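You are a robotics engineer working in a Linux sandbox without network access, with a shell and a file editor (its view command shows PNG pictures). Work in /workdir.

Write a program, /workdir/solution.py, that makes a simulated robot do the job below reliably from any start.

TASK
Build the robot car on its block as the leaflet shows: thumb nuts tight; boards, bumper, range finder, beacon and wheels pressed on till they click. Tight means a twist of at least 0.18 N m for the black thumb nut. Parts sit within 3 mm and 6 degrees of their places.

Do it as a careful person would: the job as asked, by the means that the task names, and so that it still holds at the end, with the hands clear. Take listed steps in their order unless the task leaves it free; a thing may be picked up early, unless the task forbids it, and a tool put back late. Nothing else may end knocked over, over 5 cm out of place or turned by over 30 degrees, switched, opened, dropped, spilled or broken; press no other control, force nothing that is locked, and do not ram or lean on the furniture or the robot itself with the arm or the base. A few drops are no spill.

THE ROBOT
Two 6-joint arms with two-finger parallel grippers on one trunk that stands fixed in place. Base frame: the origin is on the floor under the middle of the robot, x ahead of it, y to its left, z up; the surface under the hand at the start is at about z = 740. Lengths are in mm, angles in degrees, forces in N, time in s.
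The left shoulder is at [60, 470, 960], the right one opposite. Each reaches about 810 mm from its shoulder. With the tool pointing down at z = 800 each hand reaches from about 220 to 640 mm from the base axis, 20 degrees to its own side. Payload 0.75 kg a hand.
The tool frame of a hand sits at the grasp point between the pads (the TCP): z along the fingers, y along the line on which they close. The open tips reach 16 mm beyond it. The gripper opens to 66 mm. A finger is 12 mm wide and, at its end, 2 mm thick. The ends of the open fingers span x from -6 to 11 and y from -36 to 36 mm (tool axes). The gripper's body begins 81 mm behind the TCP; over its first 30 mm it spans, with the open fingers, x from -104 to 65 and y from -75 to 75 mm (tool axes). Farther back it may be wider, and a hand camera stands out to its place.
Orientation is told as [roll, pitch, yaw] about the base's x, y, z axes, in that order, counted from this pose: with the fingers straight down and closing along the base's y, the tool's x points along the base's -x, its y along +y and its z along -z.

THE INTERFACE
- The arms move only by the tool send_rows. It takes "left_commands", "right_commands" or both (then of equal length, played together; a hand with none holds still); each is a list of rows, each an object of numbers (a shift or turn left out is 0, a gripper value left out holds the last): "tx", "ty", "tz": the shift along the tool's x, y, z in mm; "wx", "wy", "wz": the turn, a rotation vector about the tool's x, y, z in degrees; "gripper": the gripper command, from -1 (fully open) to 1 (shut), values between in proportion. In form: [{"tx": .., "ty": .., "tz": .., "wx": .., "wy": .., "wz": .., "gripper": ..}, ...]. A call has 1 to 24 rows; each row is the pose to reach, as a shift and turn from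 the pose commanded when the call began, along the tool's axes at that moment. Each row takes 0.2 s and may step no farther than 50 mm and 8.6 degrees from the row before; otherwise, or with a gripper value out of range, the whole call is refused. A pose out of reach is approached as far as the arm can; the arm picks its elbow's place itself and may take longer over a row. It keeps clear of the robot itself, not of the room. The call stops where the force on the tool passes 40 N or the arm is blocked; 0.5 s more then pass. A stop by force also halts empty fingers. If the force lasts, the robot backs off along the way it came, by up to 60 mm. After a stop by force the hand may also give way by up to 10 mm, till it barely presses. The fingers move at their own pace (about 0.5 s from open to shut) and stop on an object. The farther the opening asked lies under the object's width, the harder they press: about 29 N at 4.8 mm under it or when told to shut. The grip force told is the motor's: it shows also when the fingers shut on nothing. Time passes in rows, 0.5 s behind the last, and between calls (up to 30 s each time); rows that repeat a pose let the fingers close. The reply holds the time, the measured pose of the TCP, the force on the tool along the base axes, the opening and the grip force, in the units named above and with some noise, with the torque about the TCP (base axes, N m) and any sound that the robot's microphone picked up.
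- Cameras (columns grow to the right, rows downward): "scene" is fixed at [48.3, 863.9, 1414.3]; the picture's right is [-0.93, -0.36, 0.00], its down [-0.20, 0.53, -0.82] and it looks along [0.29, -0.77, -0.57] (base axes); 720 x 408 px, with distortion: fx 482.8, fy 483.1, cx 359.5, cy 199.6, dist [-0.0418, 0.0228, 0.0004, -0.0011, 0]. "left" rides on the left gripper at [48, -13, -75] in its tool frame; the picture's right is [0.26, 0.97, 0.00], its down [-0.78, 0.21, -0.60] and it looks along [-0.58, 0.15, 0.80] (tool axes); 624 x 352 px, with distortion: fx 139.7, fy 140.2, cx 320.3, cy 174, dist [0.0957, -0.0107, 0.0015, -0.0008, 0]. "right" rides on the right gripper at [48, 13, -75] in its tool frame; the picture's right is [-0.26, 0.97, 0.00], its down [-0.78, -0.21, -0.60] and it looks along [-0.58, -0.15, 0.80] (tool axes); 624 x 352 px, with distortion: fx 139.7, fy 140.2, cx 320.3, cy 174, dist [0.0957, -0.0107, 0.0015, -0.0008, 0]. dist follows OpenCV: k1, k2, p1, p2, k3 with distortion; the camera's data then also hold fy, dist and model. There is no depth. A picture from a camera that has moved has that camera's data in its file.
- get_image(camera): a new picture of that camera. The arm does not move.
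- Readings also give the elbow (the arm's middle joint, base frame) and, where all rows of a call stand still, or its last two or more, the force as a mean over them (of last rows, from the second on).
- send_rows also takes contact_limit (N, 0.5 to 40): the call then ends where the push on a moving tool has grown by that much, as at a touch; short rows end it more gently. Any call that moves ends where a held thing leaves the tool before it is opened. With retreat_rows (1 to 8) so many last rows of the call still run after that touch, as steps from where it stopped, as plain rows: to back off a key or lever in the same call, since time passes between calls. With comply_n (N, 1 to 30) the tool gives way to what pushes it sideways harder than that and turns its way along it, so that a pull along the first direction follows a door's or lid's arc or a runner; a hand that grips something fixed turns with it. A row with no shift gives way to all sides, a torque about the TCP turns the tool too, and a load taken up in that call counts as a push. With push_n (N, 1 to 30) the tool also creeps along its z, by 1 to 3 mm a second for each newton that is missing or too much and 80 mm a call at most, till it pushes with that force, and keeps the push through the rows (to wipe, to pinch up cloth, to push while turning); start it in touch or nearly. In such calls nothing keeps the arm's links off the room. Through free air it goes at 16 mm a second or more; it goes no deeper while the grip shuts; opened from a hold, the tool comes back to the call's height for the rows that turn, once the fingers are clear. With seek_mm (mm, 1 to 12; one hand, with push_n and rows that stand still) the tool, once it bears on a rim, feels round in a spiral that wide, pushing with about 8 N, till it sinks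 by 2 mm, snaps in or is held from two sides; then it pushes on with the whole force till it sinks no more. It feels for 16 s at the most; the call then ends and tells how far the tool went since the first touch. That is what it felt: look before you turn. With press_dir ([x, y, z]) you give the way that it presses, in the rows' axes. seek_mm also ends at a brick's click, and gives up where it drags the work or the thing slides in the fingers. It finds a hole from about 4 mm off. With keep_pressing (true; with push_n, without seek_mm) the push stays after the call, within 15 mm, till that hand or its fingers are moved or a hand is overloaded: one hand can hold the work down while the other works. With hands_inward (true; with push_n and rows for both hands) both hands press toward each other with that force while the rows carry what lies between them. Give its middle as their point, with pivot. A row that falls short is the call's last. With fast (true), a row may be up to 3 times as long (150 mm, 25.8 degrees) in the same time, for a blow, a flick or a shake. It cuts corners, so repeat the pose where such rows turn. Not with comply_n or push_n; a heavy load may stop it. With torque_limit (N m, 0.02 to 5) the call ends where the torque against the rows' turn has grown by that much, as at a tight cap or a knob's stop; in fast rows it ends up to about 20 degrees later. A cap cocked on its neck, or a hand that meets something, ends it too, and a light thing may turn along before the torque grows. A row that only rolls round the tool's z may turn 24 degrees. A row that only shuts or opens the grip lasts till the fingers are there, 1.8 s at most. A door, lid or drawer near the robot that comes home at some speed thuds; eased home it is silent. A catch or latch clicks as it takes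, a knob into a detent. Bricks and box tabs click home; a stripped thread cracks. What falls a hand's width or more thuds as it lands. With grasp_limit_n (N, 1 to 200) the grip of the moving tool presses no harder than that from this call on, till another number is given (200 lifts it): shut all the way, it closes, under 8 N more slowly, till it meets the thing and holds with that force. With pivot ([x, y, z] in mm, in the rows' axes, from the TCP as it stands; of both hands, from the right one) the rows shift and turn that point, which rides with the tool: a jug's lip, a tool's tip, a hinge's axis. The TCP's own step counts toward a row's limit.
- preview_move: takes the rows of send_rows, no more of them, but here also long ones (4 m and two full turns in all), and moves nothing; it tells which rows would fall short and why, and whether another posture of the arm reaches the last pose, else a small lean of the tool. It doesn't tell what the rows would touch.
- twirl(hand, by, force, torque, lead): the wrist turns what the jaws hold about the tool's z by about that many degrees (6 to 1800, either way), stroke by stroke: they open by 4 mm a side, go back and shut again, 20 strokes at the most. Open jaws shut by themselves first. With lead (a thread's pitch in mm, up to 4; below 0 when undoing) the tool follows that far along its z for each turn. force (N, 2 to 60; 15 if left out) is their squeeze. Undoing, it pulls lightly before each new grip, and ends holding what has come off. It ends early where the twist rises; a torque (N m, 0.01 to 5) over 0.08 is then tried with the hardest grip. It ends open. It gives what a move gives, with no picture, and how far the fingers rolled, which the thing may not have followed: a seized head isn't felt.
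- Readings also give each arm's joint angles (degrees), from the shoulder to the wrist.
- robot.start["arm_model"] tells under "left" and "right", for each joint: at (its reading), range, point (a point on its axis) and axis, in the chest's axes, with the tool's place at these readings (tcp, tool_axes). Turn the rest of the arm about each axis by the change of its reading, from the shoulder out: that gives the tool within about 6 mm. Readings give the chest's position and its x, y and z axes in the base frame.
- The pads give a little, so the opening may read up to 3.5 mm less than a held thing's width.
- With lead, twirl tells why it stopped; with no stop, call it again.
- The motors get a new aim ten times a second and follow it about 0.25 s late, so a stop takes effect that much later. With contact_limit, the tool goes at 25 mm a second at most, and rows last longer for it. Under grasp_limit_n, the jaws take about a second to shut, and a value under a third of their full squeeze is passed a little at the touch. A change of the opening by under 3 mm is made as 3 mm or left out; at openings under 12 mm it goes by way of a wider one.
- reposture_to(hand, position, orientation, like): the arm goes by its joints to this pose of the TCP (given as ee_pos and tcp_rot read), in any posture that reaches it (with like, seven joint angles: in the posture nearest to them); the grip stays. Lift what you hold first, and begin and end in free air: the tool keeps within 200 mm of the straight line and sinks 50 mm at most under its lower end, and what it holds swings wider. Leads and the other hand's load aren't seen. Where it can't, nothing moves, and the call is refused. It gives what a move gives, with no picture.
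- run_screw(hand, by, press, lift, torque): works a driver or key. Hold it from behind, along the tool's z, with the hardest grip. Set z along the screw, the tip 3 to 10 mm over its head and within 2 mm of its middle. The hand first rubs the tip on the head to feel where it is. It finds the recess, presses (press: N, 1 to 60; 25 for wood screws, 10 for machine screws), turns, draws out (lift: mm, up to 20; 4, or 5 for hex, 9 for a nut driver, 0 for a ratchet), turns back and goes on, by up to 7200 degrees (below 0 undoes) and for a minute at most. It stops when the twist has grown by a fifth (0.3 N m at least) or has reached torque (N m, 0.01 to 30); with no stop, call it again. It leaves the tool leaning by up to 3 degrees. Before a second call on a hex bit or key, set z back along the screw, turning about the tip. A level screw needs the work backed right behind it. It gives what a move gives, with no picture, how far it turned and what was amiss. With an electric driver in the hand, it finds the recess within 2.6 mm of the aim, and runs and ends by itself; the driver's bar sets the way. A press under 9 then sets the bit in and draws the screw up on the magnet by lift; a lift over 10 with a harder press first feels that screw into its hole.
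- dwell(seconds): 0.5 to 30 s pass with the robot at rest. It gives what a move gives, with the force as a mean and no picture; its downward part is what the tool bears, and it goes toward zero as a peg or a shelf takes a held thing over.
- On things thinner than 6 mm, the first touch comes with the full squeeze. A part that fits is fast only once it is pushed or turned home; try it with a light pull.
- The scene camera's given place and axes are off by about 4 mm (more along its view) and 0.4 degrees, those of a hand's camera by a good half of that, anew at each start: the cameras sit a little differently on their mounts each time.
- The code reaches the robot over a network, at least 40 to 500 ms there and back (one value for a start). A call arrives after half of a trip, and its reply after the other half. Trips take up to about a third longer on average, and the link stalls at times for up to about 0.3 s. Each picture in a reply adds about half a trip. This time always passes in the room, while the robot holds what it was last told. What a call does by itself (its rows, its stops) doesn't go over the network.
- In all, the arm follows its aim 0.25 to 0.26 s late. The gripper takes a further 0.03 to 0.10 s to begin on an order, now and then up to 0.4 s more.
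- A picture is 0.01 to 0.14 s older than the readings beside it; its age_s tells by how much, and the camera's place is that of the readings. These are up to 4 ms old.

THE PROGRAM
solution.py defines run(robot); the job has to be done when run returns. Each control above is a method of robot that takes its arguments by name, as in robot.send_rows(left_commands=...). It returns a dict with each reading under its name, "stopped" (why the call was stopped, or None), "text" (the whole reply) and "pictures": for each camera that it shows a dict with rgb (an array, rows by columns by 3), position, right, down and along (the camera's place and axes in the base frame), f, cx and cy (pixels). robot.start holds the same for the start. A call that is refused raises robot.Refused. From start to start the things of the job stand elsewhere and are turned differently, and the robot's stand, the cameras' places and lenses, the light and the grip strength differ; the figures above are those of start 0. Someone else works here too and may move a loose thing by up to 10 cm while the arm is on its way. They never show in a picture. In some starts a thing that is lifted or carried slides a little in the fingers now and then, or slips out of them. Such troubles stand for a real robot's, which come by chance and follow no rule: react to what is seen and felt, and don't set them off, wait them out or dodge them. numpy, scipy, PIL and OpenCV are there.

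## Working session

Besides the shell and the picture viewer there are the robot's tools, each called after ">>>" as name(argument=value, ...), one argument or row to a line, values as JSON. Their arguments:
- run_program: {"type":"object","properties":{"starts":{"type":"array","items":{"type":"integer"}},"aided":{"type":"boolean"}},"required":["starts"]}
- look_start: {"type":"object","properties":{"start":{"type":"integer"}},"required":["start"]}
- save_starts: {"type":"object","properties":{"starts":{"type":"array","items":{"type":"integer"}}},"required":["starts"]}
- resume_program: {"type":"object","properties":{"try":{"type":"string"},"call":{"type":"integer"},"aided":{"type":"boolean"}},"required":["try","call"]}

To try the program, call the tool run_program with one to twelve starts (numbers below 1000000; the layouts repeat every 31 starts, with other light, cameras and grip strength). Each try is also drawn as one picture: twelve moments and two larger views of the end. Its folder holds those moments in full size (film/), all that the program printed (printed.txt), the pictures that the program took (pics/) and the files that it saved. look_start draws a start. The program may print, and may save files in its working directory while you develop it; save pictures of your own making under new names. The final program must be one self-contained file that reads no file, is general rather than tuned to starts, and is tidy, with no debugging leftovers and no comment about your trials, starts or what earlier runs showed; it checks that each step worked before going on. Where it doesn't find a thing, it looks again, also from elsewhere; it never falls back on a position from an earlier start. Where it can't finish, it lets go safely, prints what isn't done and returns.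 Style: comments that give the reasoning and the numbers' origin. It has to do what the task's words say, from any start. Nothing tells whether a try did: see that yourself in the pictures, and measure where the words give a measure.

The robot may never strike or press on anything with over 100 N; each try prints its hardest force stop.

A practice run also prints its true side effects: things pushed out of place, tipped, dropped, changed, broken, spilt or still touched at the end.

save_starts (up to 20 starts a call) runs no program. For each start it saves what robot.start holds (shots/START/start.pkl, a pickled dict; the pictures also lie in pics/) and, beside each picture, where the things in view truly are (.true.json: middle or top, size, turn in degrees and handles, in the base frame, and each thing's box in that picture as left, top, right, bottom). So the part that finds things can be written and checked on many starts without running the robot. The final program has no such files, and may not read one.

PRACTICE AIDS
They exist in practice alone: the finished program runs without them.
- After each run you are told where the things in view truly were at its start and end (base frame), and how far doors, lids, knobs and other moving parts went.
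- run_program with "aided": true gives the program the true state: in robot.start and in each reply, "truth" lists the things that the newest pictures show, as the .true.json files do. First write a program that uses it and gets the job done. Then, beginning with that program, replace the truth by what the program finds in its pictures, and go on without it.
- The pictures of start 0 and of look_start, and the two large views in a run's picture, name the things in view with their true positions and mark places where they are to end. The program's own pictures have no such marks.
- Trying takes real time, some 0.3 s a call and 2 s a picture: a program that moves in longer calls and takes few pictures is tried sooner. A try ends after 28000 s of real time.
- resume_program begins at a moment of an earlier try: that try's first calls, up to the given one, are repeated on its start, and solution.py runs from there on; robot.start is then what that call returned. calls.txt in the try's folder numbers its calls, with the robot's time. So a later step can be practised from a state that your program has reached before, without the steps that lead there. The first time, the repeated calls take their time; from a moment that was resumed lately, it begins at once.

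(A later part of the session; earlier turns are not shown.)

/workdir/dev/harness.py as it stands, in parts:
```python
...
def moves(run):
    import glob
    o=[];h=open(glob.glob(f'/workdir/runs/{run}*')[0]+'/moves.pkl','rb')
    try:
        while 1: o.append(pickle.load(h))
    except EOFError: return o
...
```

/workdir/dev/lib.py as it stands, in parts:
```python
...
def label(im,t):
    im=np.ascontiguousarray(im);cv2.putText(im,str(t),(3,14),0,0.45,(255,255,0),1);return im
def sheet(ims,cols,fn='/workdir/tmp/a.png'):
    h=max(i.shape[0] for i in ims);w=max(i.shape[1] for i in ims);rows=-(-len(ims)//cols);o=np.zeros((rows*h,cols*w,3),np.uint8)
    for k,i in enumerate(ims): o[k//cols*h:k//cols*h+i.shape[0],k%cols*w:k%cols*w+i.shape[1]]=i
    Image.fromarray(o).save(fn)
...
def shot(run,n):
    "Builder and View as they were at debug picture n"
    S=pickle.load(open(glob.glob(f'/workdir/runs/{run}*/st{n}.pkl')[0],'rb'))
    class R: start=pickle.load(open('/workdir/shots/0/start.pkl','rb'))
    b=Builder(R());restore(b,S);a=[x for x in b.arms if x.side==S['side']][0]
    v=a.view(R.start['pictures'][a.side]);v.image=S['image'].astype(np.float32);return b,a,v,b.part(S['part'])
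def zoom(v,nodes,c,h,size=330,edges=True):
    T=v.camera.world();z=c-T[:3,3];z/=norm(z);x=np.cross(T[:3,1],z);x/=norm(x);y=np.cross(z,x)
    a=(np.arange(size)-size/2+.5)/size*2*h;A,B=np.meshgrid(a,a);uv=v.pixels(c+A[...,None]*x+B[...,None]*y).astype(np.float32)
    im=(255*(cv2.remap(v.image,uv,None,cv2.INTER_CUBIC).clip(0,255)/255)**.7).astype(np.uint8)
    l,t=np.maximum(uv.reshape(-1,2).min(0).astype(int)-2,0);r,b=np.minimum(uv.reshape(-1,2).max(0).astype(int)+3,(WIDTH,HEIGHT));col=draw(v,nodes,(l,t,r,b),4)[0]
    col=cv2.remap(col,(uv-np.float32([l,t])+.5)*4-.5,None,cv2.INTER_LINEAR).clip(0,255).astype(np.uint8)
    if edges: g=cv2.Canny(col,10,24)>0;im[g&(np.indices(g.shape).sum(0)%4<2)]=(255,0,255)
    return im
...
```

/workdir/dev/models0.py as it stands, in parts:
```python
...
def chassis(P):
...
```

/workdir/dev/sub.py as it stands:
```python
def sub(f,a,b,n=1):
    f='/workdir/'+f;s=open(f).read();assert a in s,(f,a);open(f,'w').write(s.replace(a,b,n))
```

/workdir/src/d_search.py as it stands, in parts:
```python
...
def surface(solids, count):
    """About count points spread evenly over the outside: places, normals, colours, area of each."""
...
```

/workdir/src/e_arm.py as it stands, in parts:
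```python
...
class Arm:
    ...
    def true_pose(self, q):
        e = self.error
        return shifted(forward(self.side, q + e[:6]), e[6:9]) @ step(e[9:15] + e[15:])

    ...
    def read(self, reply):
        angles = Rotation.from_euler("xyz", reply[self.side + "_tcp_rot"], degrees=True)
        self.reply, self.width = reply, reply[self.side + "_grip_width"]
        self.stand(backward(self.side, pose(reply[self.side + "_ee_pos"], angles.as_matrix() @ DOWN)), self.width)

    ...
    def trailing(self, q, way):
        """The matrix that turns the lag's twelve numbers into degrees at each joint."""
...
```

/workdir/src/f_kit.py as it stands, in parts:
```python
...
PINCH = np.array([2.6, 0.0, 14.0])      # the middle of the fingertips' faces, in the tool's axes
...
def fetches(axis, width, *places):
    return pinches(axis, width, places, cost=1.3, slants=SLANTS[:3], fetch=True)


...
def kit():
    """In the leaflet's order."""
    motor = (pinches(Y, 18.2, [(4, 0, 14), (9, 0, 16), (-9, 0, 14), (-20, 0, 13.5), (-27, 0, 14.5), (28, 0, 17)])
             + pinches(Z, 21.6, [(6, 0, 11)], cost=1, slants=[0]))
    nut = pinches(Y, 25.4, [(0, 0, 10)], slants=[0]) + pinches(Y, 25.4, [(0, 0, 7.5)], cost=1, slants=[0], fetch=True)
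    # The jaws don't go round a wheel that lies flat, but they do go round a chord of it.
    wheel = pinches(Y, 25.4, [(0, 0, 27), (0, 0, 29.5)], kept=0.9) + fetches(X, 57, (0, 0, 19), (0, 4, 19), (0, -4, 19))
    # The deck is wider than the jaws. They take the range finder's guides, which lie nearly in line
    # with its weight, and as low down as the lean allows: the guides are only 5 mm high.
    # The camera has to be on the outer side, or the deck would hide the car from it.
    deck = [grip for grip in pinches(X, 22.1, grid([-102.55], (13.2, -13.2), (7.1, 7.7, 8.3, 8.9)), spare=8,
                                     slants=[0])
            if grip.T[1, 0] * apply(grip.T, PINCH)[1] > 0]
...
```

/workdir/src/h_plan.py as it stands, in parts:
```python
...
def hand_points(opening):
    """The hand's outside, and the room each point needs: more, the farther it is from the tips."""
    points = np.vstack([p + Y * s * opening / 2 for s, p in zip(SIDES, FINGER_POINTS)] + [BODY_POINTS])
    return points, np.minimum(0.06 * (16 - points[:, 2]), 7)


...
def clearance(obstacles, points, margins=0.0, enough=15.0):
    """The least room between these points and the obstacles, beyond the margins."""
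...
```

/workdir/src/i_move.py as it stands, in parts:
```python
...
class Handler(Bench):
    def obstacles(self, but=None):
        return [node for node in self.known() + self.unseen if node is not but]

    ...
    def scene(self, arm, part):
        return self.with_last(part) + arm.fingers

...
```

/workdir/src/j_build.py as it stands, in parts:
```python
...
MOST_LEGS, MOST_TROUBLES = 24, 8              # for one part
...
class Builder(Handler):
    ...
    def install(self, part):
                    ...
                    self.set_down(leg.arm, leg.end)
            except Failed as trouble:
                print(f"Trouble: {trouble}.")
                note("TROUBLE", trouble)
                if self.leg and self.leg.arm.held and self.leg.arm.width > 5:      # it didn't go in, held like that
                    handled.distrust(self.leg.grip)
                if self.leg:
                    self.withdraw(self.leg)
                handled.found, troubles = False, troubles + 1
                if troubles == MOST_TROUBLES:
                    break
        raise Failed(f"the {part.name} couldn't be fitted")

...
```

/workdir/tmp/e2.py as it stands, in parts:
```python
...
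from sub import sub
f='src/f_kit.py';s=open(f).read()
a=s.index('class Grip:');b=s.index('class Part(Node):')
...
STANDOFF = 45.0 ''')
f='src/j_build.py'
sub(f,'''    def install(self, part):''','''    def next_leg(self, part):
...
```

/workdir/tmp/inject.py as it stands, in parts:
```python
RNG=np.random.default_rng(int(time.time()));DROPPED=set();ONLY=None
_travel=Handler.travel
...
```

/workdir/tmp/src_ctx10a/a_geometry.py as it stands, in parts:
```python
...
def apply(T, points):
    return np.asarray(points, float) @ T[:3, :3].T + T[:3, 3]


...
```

```bash
cd /workdir; cat > tmp/e1.py <<'E'
exec(open('/workdir/dev/sub.py').read())
sub('src/f_kit.py','''cost=1, slants=[0]))
''','''cost=1, slants=[0]) + fetches(Y, 18.2, (28, 0, 4.6), (-27, 0, 7.5)))
''')
sub('src/j_build.py','''troubles + 1
                if troubles == MOST_TROUBLES:''','''troubles + (1 if self.leg else 3)      # a search is thorough
                if troubles >= MOST_TROUBLES:''')
sub('tmp/inject.py','ONLY=None','ONLY=("short","deck","nut","controller","bread","battery","beacon","finder","wheel")')
E
python tmp/e1.py; python dev/build.py tmp/inject.py
```

```text
2601 lines
```

>>> run_program(
  starts=[13,15],
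)

```text
start 13: the program ran to its end; ended at 2929 s after 1367 calls; force stops 0; side effects: none; picture: runs/052_start13/film.png
truly, at the start (base frame, mm): drive motor middle [513.0, 59.0, 751.0], turned 178.0 degrees; drive motor middle [578.0, -150.0, 751.0], turned -15.0 degrees; motor clamp middle [292.0, 198.0, 749.0], turned 126.0 degrees; cell pack middle [619.0, 240.0, 755.0], turned 126.0 degrees; short spacer middle [504.0, 277.0, 746.0], turned -1.0 degrees; long spacer middle [587.0, 35.0, 760.0], turned 55.0 degrees; car deck middle [598.0, -390.0, 771.0], turned -101.0 degrees; purple battery middle [405.0, 78.0, 763.0], turned -66.0 degrees; kit wheel middle [540.0, 153.0, 773.0], turned 95.0 degrees; kit wheel middle [598.0, -254.0, 773.0], turned 85.0 degrees; driver board middle [441.0, 254.0, 755.0], turned 82.0 degrees; bumper middle [332.0, 285.0, 750.0], turned 0.0 degrees; black thumb nut middle [281.0, -228.0, 747.0], turned 39.0 degrees; black thumb nut middle [286.0, -339.0, 747.0], turned -162.0 degrees; kit breadboard middle [446.0, -187.0, 745.0], turned 53.0 degrees; controller board middle [283.0, -141.0, 750.0], turned 135.0 degrees
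truly, at the end (base frame, mm): drive motor middle [569.0, -5.0, 795.0], turned 24.0 degrees; drive motor middle [569.0, -94.0, 795.0], turned 174.0 degrees; motor clamp middle [586.0, -49.0, 809.0], turned 94.0 degrees; cell pack middle [517.0, -50.0, 799.0], turned 90.0 degrees; long spacer middle [437.0, -50.0, 804.0], turned 65.0 degrees; car deck middle [511.0, -49.0, 834.0], turned -90.0 degrees; purple battery middle [612.0, -49.0, 850.0], turned -91.0 degrees; kit wheel middle [590.0, 20.0, 795.0], turned 1.0 degrees; kit wheel middle [591.0, -119.0, 795.0], turned -180.0 degrees; driver board middle [471.0, -49.0, 799.0], turned -91.0 degrees; bumper middle [408.0, -49.0, 794.0], turned -90.0 degrees; black thumb nut middle [587.0, -50.0, 834.0], turned -178.0 degrees; black thumb nut middle [437.0, -49.0, 835.0], turned 123.0 degrees; kit breadboard middle [475.0, -50.0, 832.0], turned -89.0 degrees; controller board middle [539.0, -50.0, 837.0], turned -89.0 degrees; range finder middle [407.0, -50.0, 842.0], turned -91.0 degrees
Trouble: the short spacer fell out of the jaws.
Trouble: the deck fell out of the jaws.
Trouble: the front nut fell out of the jaws.
Trouble: the rear nut fell out of the jaws.
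Trouble: the controller board fell out of the jaws.
Trouble: the breadboard fell out of the jaws.
Trouble: the battery fell out of the jaws.
Trouble: the beacon fell out of the jaws.
Trouble: the range finder fell out of the jaws.
Trouble: the left wheel fell out of the jaws.
Trouble: the right wheel fell out of the jaws.
Trouble: the jaws didn't get the right wheel.
Trouble: the jaws didn't get the right wheel.
Trouble: the jaws didn't get the right wheel.
Trouble: the jaws didn't get the right wheel.

start 15: the program ran to its end; ended at 1254 s after 515 calls; force stops 0; side effects: none; picture: runs/052_start15/film.png
truly, at the start (base frame, mm): drive motor middle [595.0, 194.0, 751.0], turned -157.0 degrees; drive motor middle [563.0, -42.0, 751.0], turned 2.0 degrees; motor clamp middle [673.0, 360.0, 749.0], turned -135.0 degrees; cell pack middle [297.0, 171.0, 755.0], turned 122.0 degrees; short spacer middle [490.0, 172.0, 746.0], turned 162.0 degrees; long spacer middle [334.0, -113.0, 760.0], turned -54.0 degrees; car deck middle [612.0, -328.0, 771.0], turned -120.0 degrees; purple battery middle [385.0, 135.0, 763.0], turned 164.0 degrees; kit wheel middle [499.0, 317.0, 773.0], turned 75.0 degrees; kit wheel middle [596.0, -154.0, 773.0], turned 86.0 degrees; driver board middle [356.0, 341.0, 755.0], turned 53.0 degrees; bumper middle [471.0, 455.0, 750.0], turned -83.0 degrees; black thumb nut middle [337.0, -161.0, 747.0], turned 38.0 degrees; black thumb nut middle [337.0, -30.0, 747.0], turned 166.0 degrees; kit breadboard middle [428.0, -75.0, 745.0], turned -125.0 degrees; controller board middle [513.0, -176.0, 750.0], turned -92.0 degrees
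truly, at the end (base frame, mm): drive motor middle [569.0, 94.0, 795.0], turned 91.0 degrees; drive motor middle [571.0, 4.0, 799.0], turned -89.0 degrees; motor clamp middle [587.0, 51.0, 811.0], turned 91.0 degrees; cell pack middle [518.0, 48.0, 801.0], turned -89.0 degrees; short spacer middle [490.0, 172.0, 746.0], turned 162.0 degrees; long spacer middle [437.0, 47.0, 806.0], turned -11.0 degrees; car deck middle [612.0, -328.0, 771.0], turned -120.0 degrees; purple battery middle [385.0, 135.0, 763.0], turned 164.0 degrees; kit wheel middle [499.0, 317.0, 773.0], turned 75.0 degrees; kit wheel middle [596.0, -154.0, 773.0], turned 86.0 degrees; driver board middle [471.0, 48.0, 801.0], turned -89.0 degrees; bumper middle [408.0, 46.0, 796.0], turned -90.0 degrees; black thumb nut middle [337.0, -161.0, 747.0], turned 38.0 degrees; black thumb nut middle [337.0, -30.0, 747.0], turned 166.0 degrees; kit breadboard middle [428.0, -75.0, 745.0], turned -125.0 degrees; controller board middle [513.0, -176.0, 750.0], turned -92.0 degrees
Trouble: the right motor has slid too far in the jaws.
Trouble: the long spacer sits 3 mm high and 0 degrees askew.
Trouble: the long spacer can't be found.
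Trouble: the long spacer can't be found.
Trouble: the long spacer can't be found.
GAVE UP long spacer the long spacer couldn't be fitted
```

```bash
cd /workdir; grep -vE "^glance|^examine|^find" runs/052_start15/notes.txt | cut -c1-150 | awk '/checkpoint .* left motor/{f=1} /checkpoint .* cell pack/{f=0} f' ; grep -vE "^  #|^glance|^examine|^peck|^press|^find|^gripping|^width|^there" runs/052_start15/notes.txt | cut -c1-150 | tail -n +14 | head -40
```

```text
== checkpoint 66 left motor
leg right motor right 14.90 True lean [43, 43] [ 4.  0. 14.] slant 12 
there? right motor 0.51 else 0.49 0.50 0.23 0.01
  #69 see 0.49/137 chass 0.41 tool [0.1 -0.2 0.1 0.2 -0.1 -0.0] part [-0.1 -0.3 0.0 -0.0 -0.0 0.1]
  #71 see 0.48/156 chass 0.26 tool [0.2 -0.3 -0.3 0.0 -0.0 -0.0] part [0.0 -0.0 -0.1 -0.0 -0.0 0.2]
gripping right motor [-0.1  -0.12 -0.17]
width 17.40 18.61
SLID right motor 0.07 [0.4  0.32] [-2.84 -0.39 -2.03 -5.86 -1.95 -0.12] 17.40
  #76 see 0.39/195 chass 0.34 tool [0.1 0.1 -0.4 0.0 0.0 0.0] part [0.6 0.0 -0.0 0.7 -0.7 0.7]
TILTED [ 3.84 -1.59  0.  ] -1.40
  #78 see 0.37/197 chass 0.40 tool [0.0 -0.1 -0.0 -0.0 0.0 -0.1] part [0.1 0.0 0.0 -0.0 -0.1 -0.1]
room 4.50 [ 50.77  70.95  26.57 -34.14  57.56  67.44]
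TROUBLE the right motor has slid too far in the jaws
  #81 see 0.39/195 chass 0.31 tool [0.4 -0.3 -0.3 0.1 -0.0 -0.1] part [0.3 0.1 -0.0 -0.2 -0.3 0.1]
  #86 see 0.47/153 chass 0.40 tool [0.1 -0.8 0.1 0.0 -0.0 0.1] part [4.0 -0.9 0.0 0.0 -0.0 1.1]
votes 644.99
lies right motor True [563. -44. 751.] [-0.  0.  1.] -0.12
leg right motor right 17.59 False lean [25, 25] [-9.  0. 14.] slant 6 
there? right motor 0.27 else 0.67 0.27 0.06 0.05
  #105 see 0.28/145 chass 0.44 tool [-0.1 -0.0 0.2 -0.1 -0.0 -0.0] part [0.0 0.0 -0.0 0.0 -0.0 0.1]
votes 849.72
  #107 see 0.26/171 chass 0.42 tool [0.1 0.1 -0.0 -0.0 0.0 0.0] part [0.1 -0.1 0.0 0.0 -0.0 0.4]
gripping right motor [-2.91 -1.58 -4.61]
width 17.20 18.30
  #114 see 0.25/174 chass 0.43 tool [-0.0 -0.0 0.1 -0.0 0.0 0.0] part [-0.0 -0.6 0.1 -2.0 -0.1 -1.3]
  #117 see 0.34/180 block 0.57 tool [0.2 -0.4 0.1 -0.0 0.0 0.0] part [-0.2 -0.4 -0.2 -1.0 0.2 -0.1]
  #122 see 0.30/136 block 0.51 tool [0.0 -0.2 0.5 -0.0 0.1 0.0] part [-2.1 1.4 0.0 -0.0 -0.0 -0.9]
leg right motor left 7.79 True lean [42, 42] [ 4.  0. 14.] slant 0 
there? right motor 0.57 else 0.51 0.34 0.54 2.23
  #126 see 0.57/140 block 0.00 tool [0.0 -0.0 -0.0 -0.0 0.0 -0.0] part [0.0 0.1 -0.0 -0.0 -0.0 0.3]
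votes 900.59
  #128 see 0.52/173 block 0.00 tool [-0.0 0.1 -0.0 -0.0 0.0 -0.0] part [-0.0 -0.3 -0.0 0.0 -0.0 -0.9]
gripping right motor [ 0.71 -0.33 -0.01]
width 17.20 18.20
  #138 see 0.44/199 block 0.00 tool [0.0 0.0 0.0 0.0 0.0 0.0] part [0.0 0.5 0.3 0.3 -0.4 -0.6]
  #141 see 0.34/188 chass 0.42 tool [1.3 0.0 -0.1 -0.0 0.0 -0.1] part [-0.1 -0.0 -0.0 -0.0 -0.1 0.0]
  #143 see 0.34/190 chass 0.41 tool [-0.1 0.1 -0.1 -0.0 0.0 0.0] part [-0.0 0.0 0.0 0.0 0.0 -0.0]
peck [0 0 0] [-0.18 -0.69 -0.04]
lowered -0.12
  #149 see 0.34/140 chass 0.47 tool [0.0 0.4 0.2 -0.1 -0.1 -0.1] part [0.2 -0.5 0.0 0.0 -0.0 -0.1]
placed right motor 0.34 else 0.33 0.02 0.06
== checkpoint 149 right motor
leg cell pack left 4.56 True lean [24, 24] [ 0.  0. 17.] slant 0 
there? cell pack 0.66 else 0.60 0.65 0.03 0.03
  #151 see 0.63/229 block 0.38 tool [-0.8 0.0 -0.4 -0.0 0.0 0.0] part [0.0 -0.8 -0.0 -0.0 -0.0 -0.0]
  #153 see 0.53/293 block 0.53 tool [-0.1 0.1 -0.2 -0.0 0.1 -0.0] part [0.0 0.0 -0.2 -0.0 -0.0 0.1]
gripping cell pack [-0.86  0.49 -0.83]
width 30.20 29.60
  #162 see 0.51/329 block 0.58 tool [-0.1 -0.0 0.1 -0.0 0.0 0.0] part [-0.6 -0.2 -0.1 0.9 -0.1 -0.1]
  #165 see 0.42/329 chass 0.43 tool [0.1 -0.2 -0.0 -0.0 -0.0 -0.2] part [0.2 -0.0 0.0 0.3 0.1 -0.2]
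  #167 see 0.40/329 chass 0.43 tool [0.1 -0.1 -0.0 -0.0 -0.0 -0.1] part [0.1 -0.0 0.1 0.1 0.0 -0.0]
peck [0 0 0] [1.11 0.42 0.38]
lowered 0.87
  #173 see 0.52/210 chass 0.48 tool [-0.1 0.4 -0.1 -0.1 -0.1 0.1] part [-0.2 0.5 0.0 -0.0 -0.0 0.2]
placed cell pack 0.52 else 0.51 0.03 0.21
votes 644.99
lies right motor True [563. -44. 751.] [-0.  0.  1.] -0.12
leg right motor right 17.59 False lean [25, 25] [-9.  0. 14.] slant 6 
votes 849.72
leg right motor left 7.79 True lean [42, 42] [ 4.  0. 14.] slant 0 
votes 900.59
lowered -0.12
placed right motor 0.34 else 0.33 0.02 0.06
== checkpoint 149 right motor
leg cell pack left 4.56 True lean [24, 24] [ 0.  0. 17.] slant 0 
lowered 0.87
placed cell pack 0.52 else 0.51 0.03 0.21
== checkpoint 173 cell pack
leg motor clamp left 8.87 True lean [42, 42] [0. 0. 7.] slant 0 
lowered -1.19
placed motor clamp 0.30 else 0.29 -0.03 0.19
== checkpoint 197 motor clamp
leg bumper left 5.04 True lean [18, 18] [-2. 12. 13.] slant 0 
placed bumper 0.59 else 0.59 -0.02 0.79
== checkpoint 222 bumper
leg driver board left 4.95 True lean [6, 6] [0.  0.  5.5] slant 0 
travel left 0.18 9.18 [356. 338. 780.] [462.  50. 822.]
placed driver board 0.21 else 0.24 0.03 0.18
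== checkpoint 243 driver board
leg long spacer left 4.45 True lean [24, 24] [ 0.  0. 28.] slant 0 
lowered 2.95
placed long spacer 0.29 else 0.45 3.39 0.00
TROUBLE the long spacer sits 3 mm high and 0 degrees askew
lies long spacer False [432.  48. 807.] [ 0.18 -0.    0.98] 46.12
lies long spacer False [432.  48. 807.] [ 0.18 -0.    0.98] 46.12
lies long spacer False [432.  48. 807.] [ 0.18 -0.    0.98] 46.12
lies long spacer False [432.  48. 807.] [ 0.18 -0.    0.98] 46.12
lies long spacer False [432.  48. 807.] [ 0.18 -0.    0.98] 46.12
lies long spacer False [432.  48. 807.] [ 0.18 -0.    0.98] 46.12
TROUBLE the long spacer can't be found
lies long spacer False [432.  48. 807.] [ 0.18 -0.    0.98] 46.12
lies long spacer False [432.  48. 807.] [ 0.18 -0.    0.98] 46.12
lies long spacer False [432.  48. 807.] [ 0.18 -0.    0.98] 46.12
lies long spacer False [432.  48. 807.] [ 0.18 -0.    0.98] 46.12
lies long spacer False [432.  48. 807.] [ 0.18 -0.    0.98] 46.12
```

View /workdir/runs/052_start15/film.png

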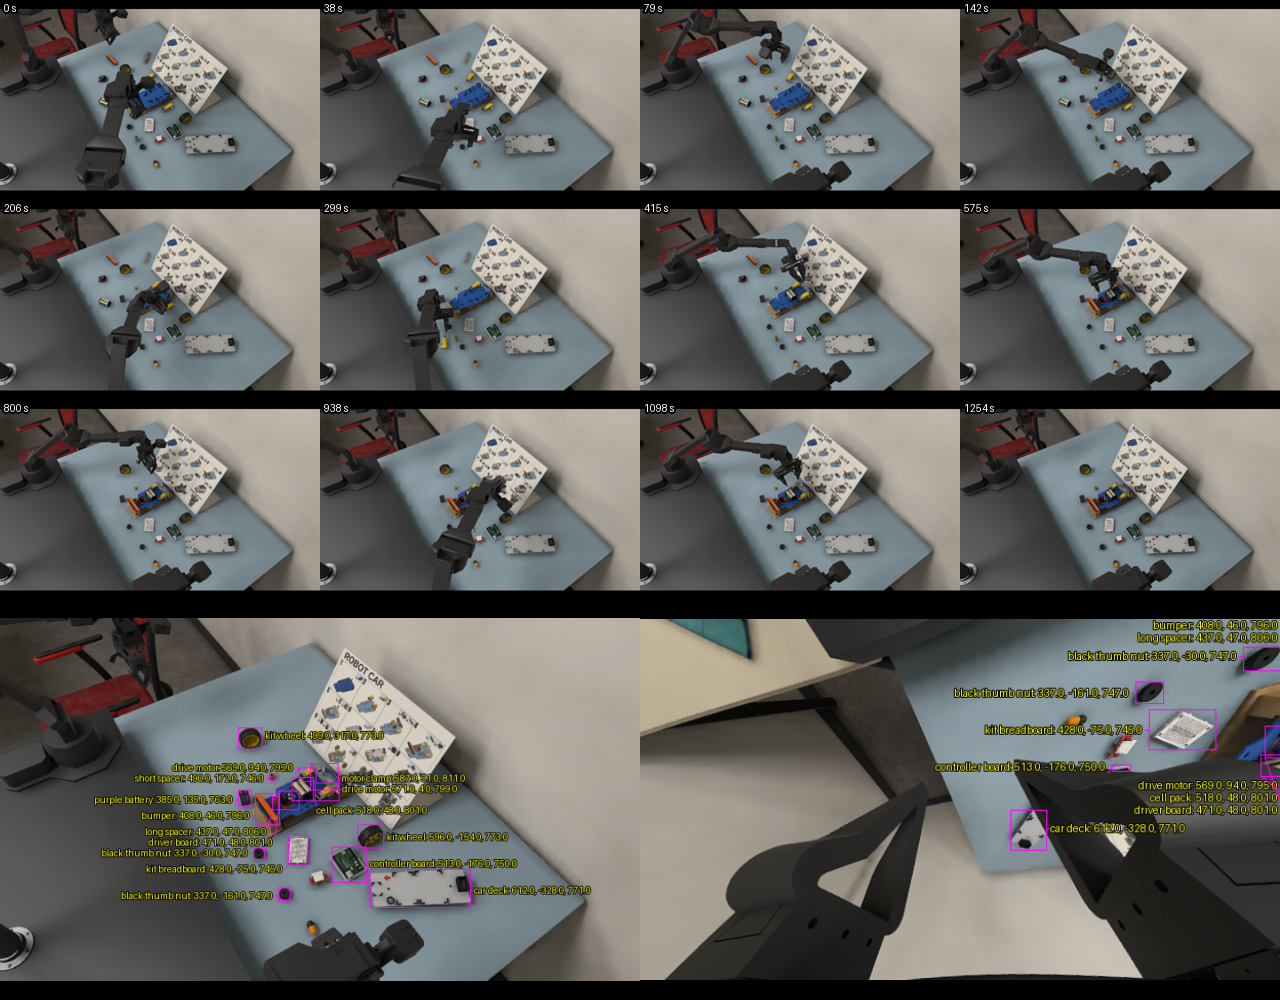

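```bash
cd /workdir; grep -vE "^examine|^find" runs/052_start15/notes.txt | cut -c1-130 | awk '/checkpoint .* cell pack/{f=1} /TROUBLE the long/{f=0} f'
```

```text
== checkpoint 173 cell pack
leg motor clamp left 8.87 True lean [42, 42] [0. 0. 7.] slant 0 
there? motor clamp 0.43 else 0.64 0.43 0.05 0.14
  #176 see 0.43/197 block 0.00 tool [0.1 0.0 -0.1 0.0 0.0 -0.0] part [-0.0 0.1 -0.0 -0.0 -0.0 0.1]
  #178 see 0.43/239 block 0.00 tool [0.2 -0.0 -0.3 0.0 0.0 0.0] part [0.2 0.5 -0.2 -0.0 -0.0 0.8]
gripping motor clamp [ 0.84  0.21 -0.1 ]
width 21.20 22.40
  #183 see 0.32/265 block 0.00 tool [0.0 0.0 0.0 0.0 0.0 0.0] part [-0.1 -0.9 -1.0 -0.1 -0.0 -0.4]
  #186 see 0.25/256 chass 0.50 tool [-0.1 -0.1 0.2 -0.0 -0.0 -0.0] part [0.0 -0.1 -0.1 -0.2 0.0 0.0]
  #188 see 0.28/234 chass 0.48 tool [-0.0 -0.0 0.1 -0.0 -0.0 0.0] part [0.0 0.0 -0.0 0.0 0.0 0.0]
peck [0 0 0] [ 2.64 -0.36 39.9 ]
peck [0 0 0] [ 0.34  0.43 31.88]
lowered -1.19
  #197 see 0.30/182 chass 0.48 tool [-0.2 0.1 -0.2 -0.0 -0.0 0.0] part [-0.5 0.1 -0.0 0.0 -0.0 0.2]
placed motor clamp 0.30 else 0.29 -0.03 0.19
== checkpoint 197 motor clamp
leg bumper left 5.04 True lean [18, 18] [-2. 12. 13.] slant 0 
there? bumper 0.61 else 0.84 0.35 4.18 179.86
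  #199 see 0.62/176 block 0.00 tool [0.1 -0.0 -0.2 -0.0 0.0 -0.0] part [-0.0 -0.2 -0.1 0.0 -0.0 -0.0]
  #201 see 0.61/223 block 0.00 tool [0.1 -0.0 -0.5 -0.0 0.0 -0.0] part [-0.0 -0.2 -0.2 0.0 -0.0 -0.2]
gripping bumper [ 0.16 -0.38 -0.32]
width 16.80 17.50
  #208 see 0.70/248 block 0.00 tool [0.0 0.0 0.0 0.0 0.0 0.0] part [-0.0 0.7 -0.1 -0.4 -0.2 0.1]
  #210 see 0.57/253 cell  0.55 tool [-0.6 0.5 0.1 0.1 -0.1 0.0] part [-0.0 0.1 -0.0 -0.0 -0.0 0.1]
  #212 see 0.53/249 cell  0.50 tool [-0.1 0.2 0.2 0.1 -0.0 0.0] part [0.0 0.0 -0.0 -0.1 -0.0 0.0]
peck [0 0 0] [0.54 0.28 3.16]
press 9 0 None [0.0, -0.9, 10.9]
press 13 0 None [5.0, -6.9, 15.0]
press 17 0 None [-1.0, -4.5, 18.7]
press 21 1 None [1.7, -7.8, 19.3]
  #222 see 0.59/178 cell  0.63 tool [0.8 0.4 0.2 0.2 0.0 0.2] part [-0.9 0.3 -0.0 0.0 -0.0 -0.8]
placed bumper 0.59 else 0.59 -0.02 0.79
== checkpoint 222 bumper
leg driver board left 4.95 True lean [6, 6] [0.  0.  5.5] slant 0 
there? driver board 0.43 else 0.55 0.23 0.51 2.63
  #224 see 0.43/271 block 0.45 tool [0.1 -0.1 -0.3 -0.0 -0.0 0.0] part [0.0 0.1 -0.1 -0.0 -0.0 -0.1]
  #226 see 0.42/347 block 0.44 tool [0.0 0.1 -0.1 -0.0 0.0 -0.0] part [-0.1 0.2 -0.1 -0.0 0.0 0.2]
gripping driver board [-0.47 -0.45  0.36]
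width 42.00 43.00
  #230 see 0.41/405 block 0.45 tool [0.0 0.0 -0.0 -0.0 -0.0 -0.0] part [-0.3 -0.1 -0.3 0.5 0.7 0.3]
travel left 0.18 9.18 [356. 338. 780.] [462.  50. 822.]
  #233 see 0.18/374 cell  0.25 tool [-0.2 -0.1 0.1 0.0 0.0 -0.0] part [-0.0 0.0 -0.0 0.0 -0.0 -0.0]
  #235 see 0.18/380 cell  0.27 tool [-0.1 0.1 -0.1 0.0 0.1 -0.0] part [0.1 -0.0 -0.0 0.0 0.1 -0.0]
peck [0 0 0] [-1.34 -0.24  0.23]
press 9 0 None [10.5, -10.3, 14.3]
press 13 1 None [11.4, -10.9, 17.7]
  #243 see 0.21/241 chass 0.14 tool [0.1 -0.8 0.3 0.1 0.0 0.0] part [-0.3 -0.7 0.0 -0.0 0.0 0.2]
placed driver board 0.21 else 0.24 0.03 0.18
== checkpoint 243 driver board
leg long spacer left 4.45 True lean [24, 24] [ 0.  0. 28.] slant 0 
there? long spacer 0.49 else 0.70 0.49 0.08 0.00
  #246 see 0.47/62 block 0.43 tool [0.3 1.0 0.6 0.3 0.1 -0.0] part [0.7 -0.5 -0.0 0.0 0.0 -0.0]
  #248 see 0.48/76 block 0.39 tool [0.1 0.1 -0.0 -0.0 0.0 -0.0] part [0.1 0.1 -0.1 0.0 0.0 -0.0]
gripping long spacer [-1.34  0.19 -0.85]
width 14.00 15.60
  #255 see 0.50/75 block 0.37 tool [0.2 -0.1 0.2 0.0 0.0 -0.1] part [-0.1 0.2 -0.0 0.0 -0.2 -0.0]
  #257 see 0.51/53 chass 0.41 tool [1.2 1.0 -0.1 -0.1 0.1 0.2] part [0.0 0.0 -0.0 0.0 0.1 0.0]
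  #259 see 0.42/53 bumpe 0.39 tool [0.1 0.1 0.1 -0.0 0.0 0.1] part [-0.0 -0.0 0.0 -0.0 -0.1 -0.0]
peck [0 0 0] [ 0.02 -0.35 48.02]
lowered 2.95
  #265 see 0.29/48 bumpe 0.22 tool [0.2 0.6 0.4 -0.0 0.1 0.0] part [0.0 0.4 0.0 -0.0 0.0 -0.0]
placed long spacer 0.29 else 0.45 3.39 0.00
```

```bash
cd /workdir; cat > tmp/t9.py <<'E'
exec(open('/workdir/dev/lib.py').read())
M=moves('052_start15')
for n0,ns in((222,(223,)),(230,(231,232))):
  b,a,v,p=shot('052_start15',n0)
  for m in M:
    if m['n'] in ns:
        print(m['n'],len(m['aims']),m['held'],m['F'])
        pts=hand_points(max(a.width,57))[0]
        own=apply(a.held.T,np.vstack([a.held.corners,surface(a.held.solids,600)[0]])) if a.held else pts[:1]
        lagv=lambda q:a.trailing(q,np.zeros(6))@a.lag
        path=np.array([q-lagv(q) for q in m['aims']])
        for q0,q1 in zip(path,path[1:]):
            rs=[]
            for s in (0,.33,.67):
                T=a.true_pose(q0+(q1-q0)*s);rs+=[(round(clearance([o],apply(T,P_),0,40),1),o.name,k) for o in b.obstacles(a.held) for k,P_ in(('hand',pts),('part',own))]
            print('  ',a.true_pose(q0)[:3,3].round(),min(rs))
E
python tmp/t9.py
```

```text
223 23 None [8.6, -4.7, -5.0]
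   [402.  82. 858.] (np.float64(16.6), 'studs', 'hand')
   [403.  85. 857.] (np.float64(18.6), 'shanks', 'hand')
   [405.  95. 854.] (np.float64(26.2), 'shanks', 'hand')
   [406. 109. 851.] (np.float64(27.8), 'bumper', 'hand')
   [407. 123. 847.] (np.float64(27.6), 'bumper', 'hand')
   [408. 137. 844.] (np.float64(27.9), 'bumper', 'hand')
   [408. 152. 841.] (np.float64(28.4), 'bumper', 'hand')
   [407. 166. 837.] (np.float64(33.0), 'battery', 'hand')
   [406. 180. 834.] (np.float64(33.4), 'battery', 'hand')
   [405. 194. 831.] (np.float64(32.7), 'battery', 'hand')
   [403. 208. 829.] (np.float64(38.1), 'battery', 'hand')
   [400. 222. 826.] (40, 'battery', 'hand')
   [397. 235. 823.] (40, 'battery', 'hand')
   [394. 249. 821.] (np.float64(35.4), 'driver board', 'hand')
   [390. 262. 818.] (np.float64(31.0), 'driver board', 'hand')
   [386. 275. 816.] (np.float64(28.9), 'driver board', 'hand')
   [381. 288. 814.] (np.float64(27.1), 'driver board', 'hand')
   [376. 300. 812.] (np.float64(25.2), 'driver board', 'hand')
   [371. 313. 810.] (np.float64(22.9), 'driver board', 'hand')
   [365. 325. 808.] (np.float64(21.5), 'driver board', 'hand')
   [361. 333. 807.] (np.float64(20.8), 'driver board', 'hand')
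   [358. 336. 806.] (np.float64(20.7), 'driver board', 'hand')
232 27 driver board [-13.6, 14.0, 0.6]
   [354. 339. 788.] (np.float64(28.6), 'table', 'part')
   [352. 340. 799.] (np.float64(38.8), 'table', 'part')
   [365. 327. 808.] (40, 'battery', 'hand')
   [373. 317. 805.] (40, 'battery', 'hand')
   [383. 305. 809.] (40, 'battery', 'hand')
   [393. 293. 811.] (np.float64(37.0), 'left wheel', 'hand')
   [402. 280. 814.] (np.float64(31.5), 'left wheel', 'hand')
   [411. 267. 816.] (np.float64(32.7), 'left wheel', 'hand')
   [419. 254. 819.] (np.float64(36.8), 'left wheel', 'part')
   [426. 241. 821.] (40, 'battery', 'hand')
   [433. 227. 824.] (40, 'battery', 'hand')
   [439. 214. 827.] (40, 'battery', 'hand')
   [444. 200. 829.] (40, 'battery', 'hand')
   [449. 186. 832.] (np.float64(36.1), 'battery', 'part')
   [453. 172. 835.] (np.float64(31.7), 'battery', 'part')
   [457. 158. 837.] (np.float64(32.6), 'battery', 'part')
   [460. 144. 840.] (np.float64(26.4), 'cell pack', 'hand')
   [462. 130. 843.] (np.float64(19.2), 'cell pack', 'hand')
   [463. 117. 846.] (np.float64(18.2), 'cell pack', 'hand')
   [464. 103. 848.] (np.float64(17.0), 'cell pack', 'part')
   [464.  89. 851.] (np.float64(16.8), 'shanks', 'part')
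   [463.  76. 852.] (np.float64(11.7), 'shanks', 'part')
   [462.  63. 851.] (np.float64(8.3), 'shanks', 'part')
   [461.  50. 844.] (np.float64(7.7), 'shanks', 'part')
   [461.  50. 824.] (np.float64(7.5), 'chassis', 'part')
   [461.  50. 815.] (np.float64(6.3), 'chassis', 'part')
```

```bash
cd /workdir; python - <<'E'
exec(open('/workdir/dev/lib.py').read())
ims=[]
for n in (222,233,243,257):
    b,a,v,p=shot('052_start15',n);ims.append(label(zoom(v,b.scene(a,p),apply(b.chassis.T,(-50,0,10)),95,480),n))
sheet(ims,2)
E
```

```text
(no output)
```

View /workdir/tmp/a.png

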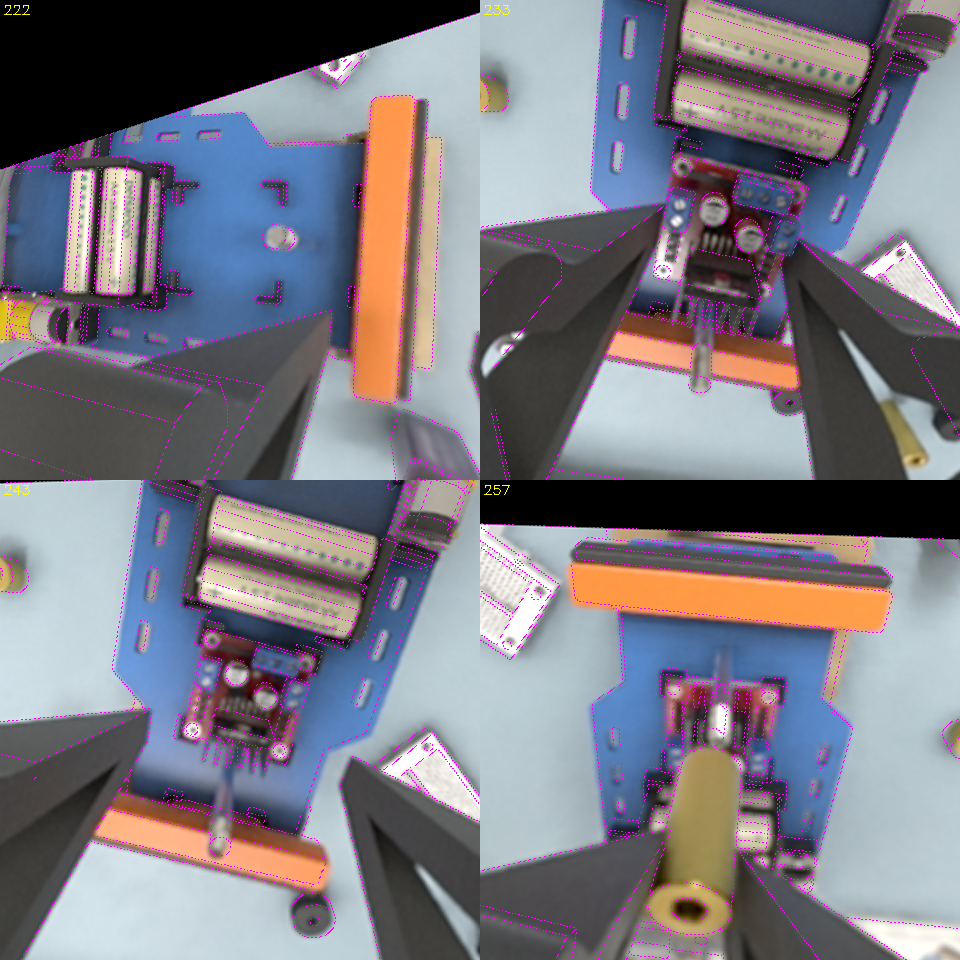

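```bash
cd /workdir; cat > tmp/t9.py <<'E'
exec(open('/workdir/dev/lib.py').read())
M=moves('052_start15');b,a,v,p=shot('052_start15',235)
for m in M:
    if 213<=m['n']<=221 or 234<=m['n']<=242:
        print(m['n'],len(m['aims']),m['held'],'at',apply(a.true_pose(m['q']),PINCH).round(1),'aim',apply(a.true_pose(m['aims'][-1]),PINCH).round(1),'ahead',(m['aims'][-1]-m['q']).round(1),m['F'],m['M'])
print(m['lag'].round(2))
E
python tmp/t9.py; awk '$1=="####"{k=$2} k>=236 && k<=242 && /heard|left_grip_width|####/' runs/052_start15/log.txt | cut -c1-150
```

```text
213 7 bumper at [404.2  60.7 801. ] aim [406.3  58.4 800.2] ahead [-0.1  0.2 -0.2  0.  -0.8  0.1] [-0.6, 2.9, 13.4] [0.26, 0.28, -0.17]
214 5 bumper at [403.2  62.8 797.8] aim [401.3  70.4 789.6] ahead [0.2 0.5 0.6 1.  0.4 0.3] [0.0, -0.9, 10.9] [-0.43, 0.1, 0.09]
215 3 bumper at [403.2  63.3 797.5] aim [400.9  76.7 783.1] ahead [0.6 1.  0.9 1.1 0.7 0.7] [5.0, -6.9, 15.0] [-0.34, 0.24, 0.05]
216 3 bumper at [403.2  63.8 797.1] aim [399.3  82.  776.7] ahead [0.6 1.4 1.2 1.9 0.9 0.6] [-1.0, -4.5, 18.7] [-0.65, -0.24, 0.31]
217 3 bumper at [403.2  63.5 796.4] aim [397.6  87.3 770.4] ahead [1.  1.8 1.7 1.8 1.2 1.3] [1.7, -7.8, 19.3] [-0.32, 0.25, 0.2]
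218 6 bumper at [402.6  63.3 797.2] aim [409.3  54.5 818.6] ahead [-0.1 -1.8 -0.8 -0.2 -0.4  0.4] [0.7, -0.1, -5.5] [0.21, 0.64, -0.12]
219 2 bumper at [402.7  63.  797.1] aim [406.6  58.4 810.1] ahead [-0.  -1.1 -0.5 -0.   0.1  0.3] [8.3, -6.4, -0.3] [0.43, 0.49, -0.14]
220 1 None at [401.8  63.2 797. ] aim [406.6  58.4 810.1] ahead [-0.1 -1.1 -0.5  0.2 -0.2 -0.4] [-4.4, 2.9, -2.8] [-0.11, -0.34, 0.08]
221 7 None at [401.9  75.  840. ] aim [405.3  72.4 858.5] ahead [ 0.1 -1.9 -0.2 -0.   0.2  0.1] [10.3, -10.7, -4.7] [0.08, -0.08, -0.01]
234 4 driver board at [465.9  49.7 800.6] aim [468.7  48.4 805.7] ahead [ 0.2 -0.4 -0.1 -0.1 -0.4 -0.2] [2.3, -1.0, 3.4] [0.17, 0.28, 0.03]
236 7 driver board at [465.2  49.2 789.1] aim [468.9  48.  792.4] ahead [ 0.2 -0.3  0.  -0.  -0.7  0.2] [0.3, -1.8, 10.0] [0.4, 0.25, 0.0]
237 5 driver board at [465.   49.4 788.5] aim [459.5  53.  779. ] ahead [ 0.   0.7  0.4 -0.5  0.5  0.2] [10.5, -10.3, 14.3] [0.43, 0.05, -0.08]
238 3 driver board at [464.7  49.7 787.7] aim [453.4  52.4 772.2] ahead [-0.4  1.2  0.6 -0.8  0.7  0.2] [11.4, -10.9, 17.7] [0.63, 0.02, -0.05]
239 4 driver board at [464.9  48.1 792.4] aim [472.9  42.5 815.5] ahead [ 0.2 -2.2  0.   0.  -1.   0.4] [-12.2, 11.3, -5.2] [-0.18, -0.09, 0.07]
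240 2 driver board at [464.9  48.  792.5] aim [468.6  43.2 808.9] ahead [-0.  -1.5 -0.2 -0.  -0.3 -0. ] [0.8, -1.1, -2.8] [0.12, 0.11, 0.01]
241 1 None at [465.1  47.5 792.1] aim [468.6  43.2 808.9] ahead [-0.  -1.5 -0.3  0.   0.1 -0.1] [11.6, -10.7, -1.5] [0.27, 0.2, -0.04]
242 7 None at [459.7  48.3 836.7] aim [463.8  41.6 864.1] ahead [-0.1 -2.3 -0.8 -0.2  0.1  0.2] [2.4, -2.0, -6.9] [-0.16, -0.29, -0.01]
[ 0.05  0.13 -1.33  0.89 -0.22  0.4   0.1   0.   -0.17  0.1   0.07  0.11]
#### 236 send_rows {'left_commands': 7} 
left_grip_width: 42.0
#### 237 send_rows {'left_commands': 5} 
left_grip_width: 42.0
#### 238 send_rows {'left_commands': 3} 
left_grip_width: 42.0
heard: snap
#### 239 send_rows {'left_commands': 4} 
left_grip_width: 42.0
#### 240 send_rows {'left_commands': 2} 
left_grip_width: 42.0
#### 241 send_rows {'left_commands': 1} 
left_grip_width: 57.2
#### 242 send_rows {'left_commands': 7} 
left_grip_width: 57.2
```

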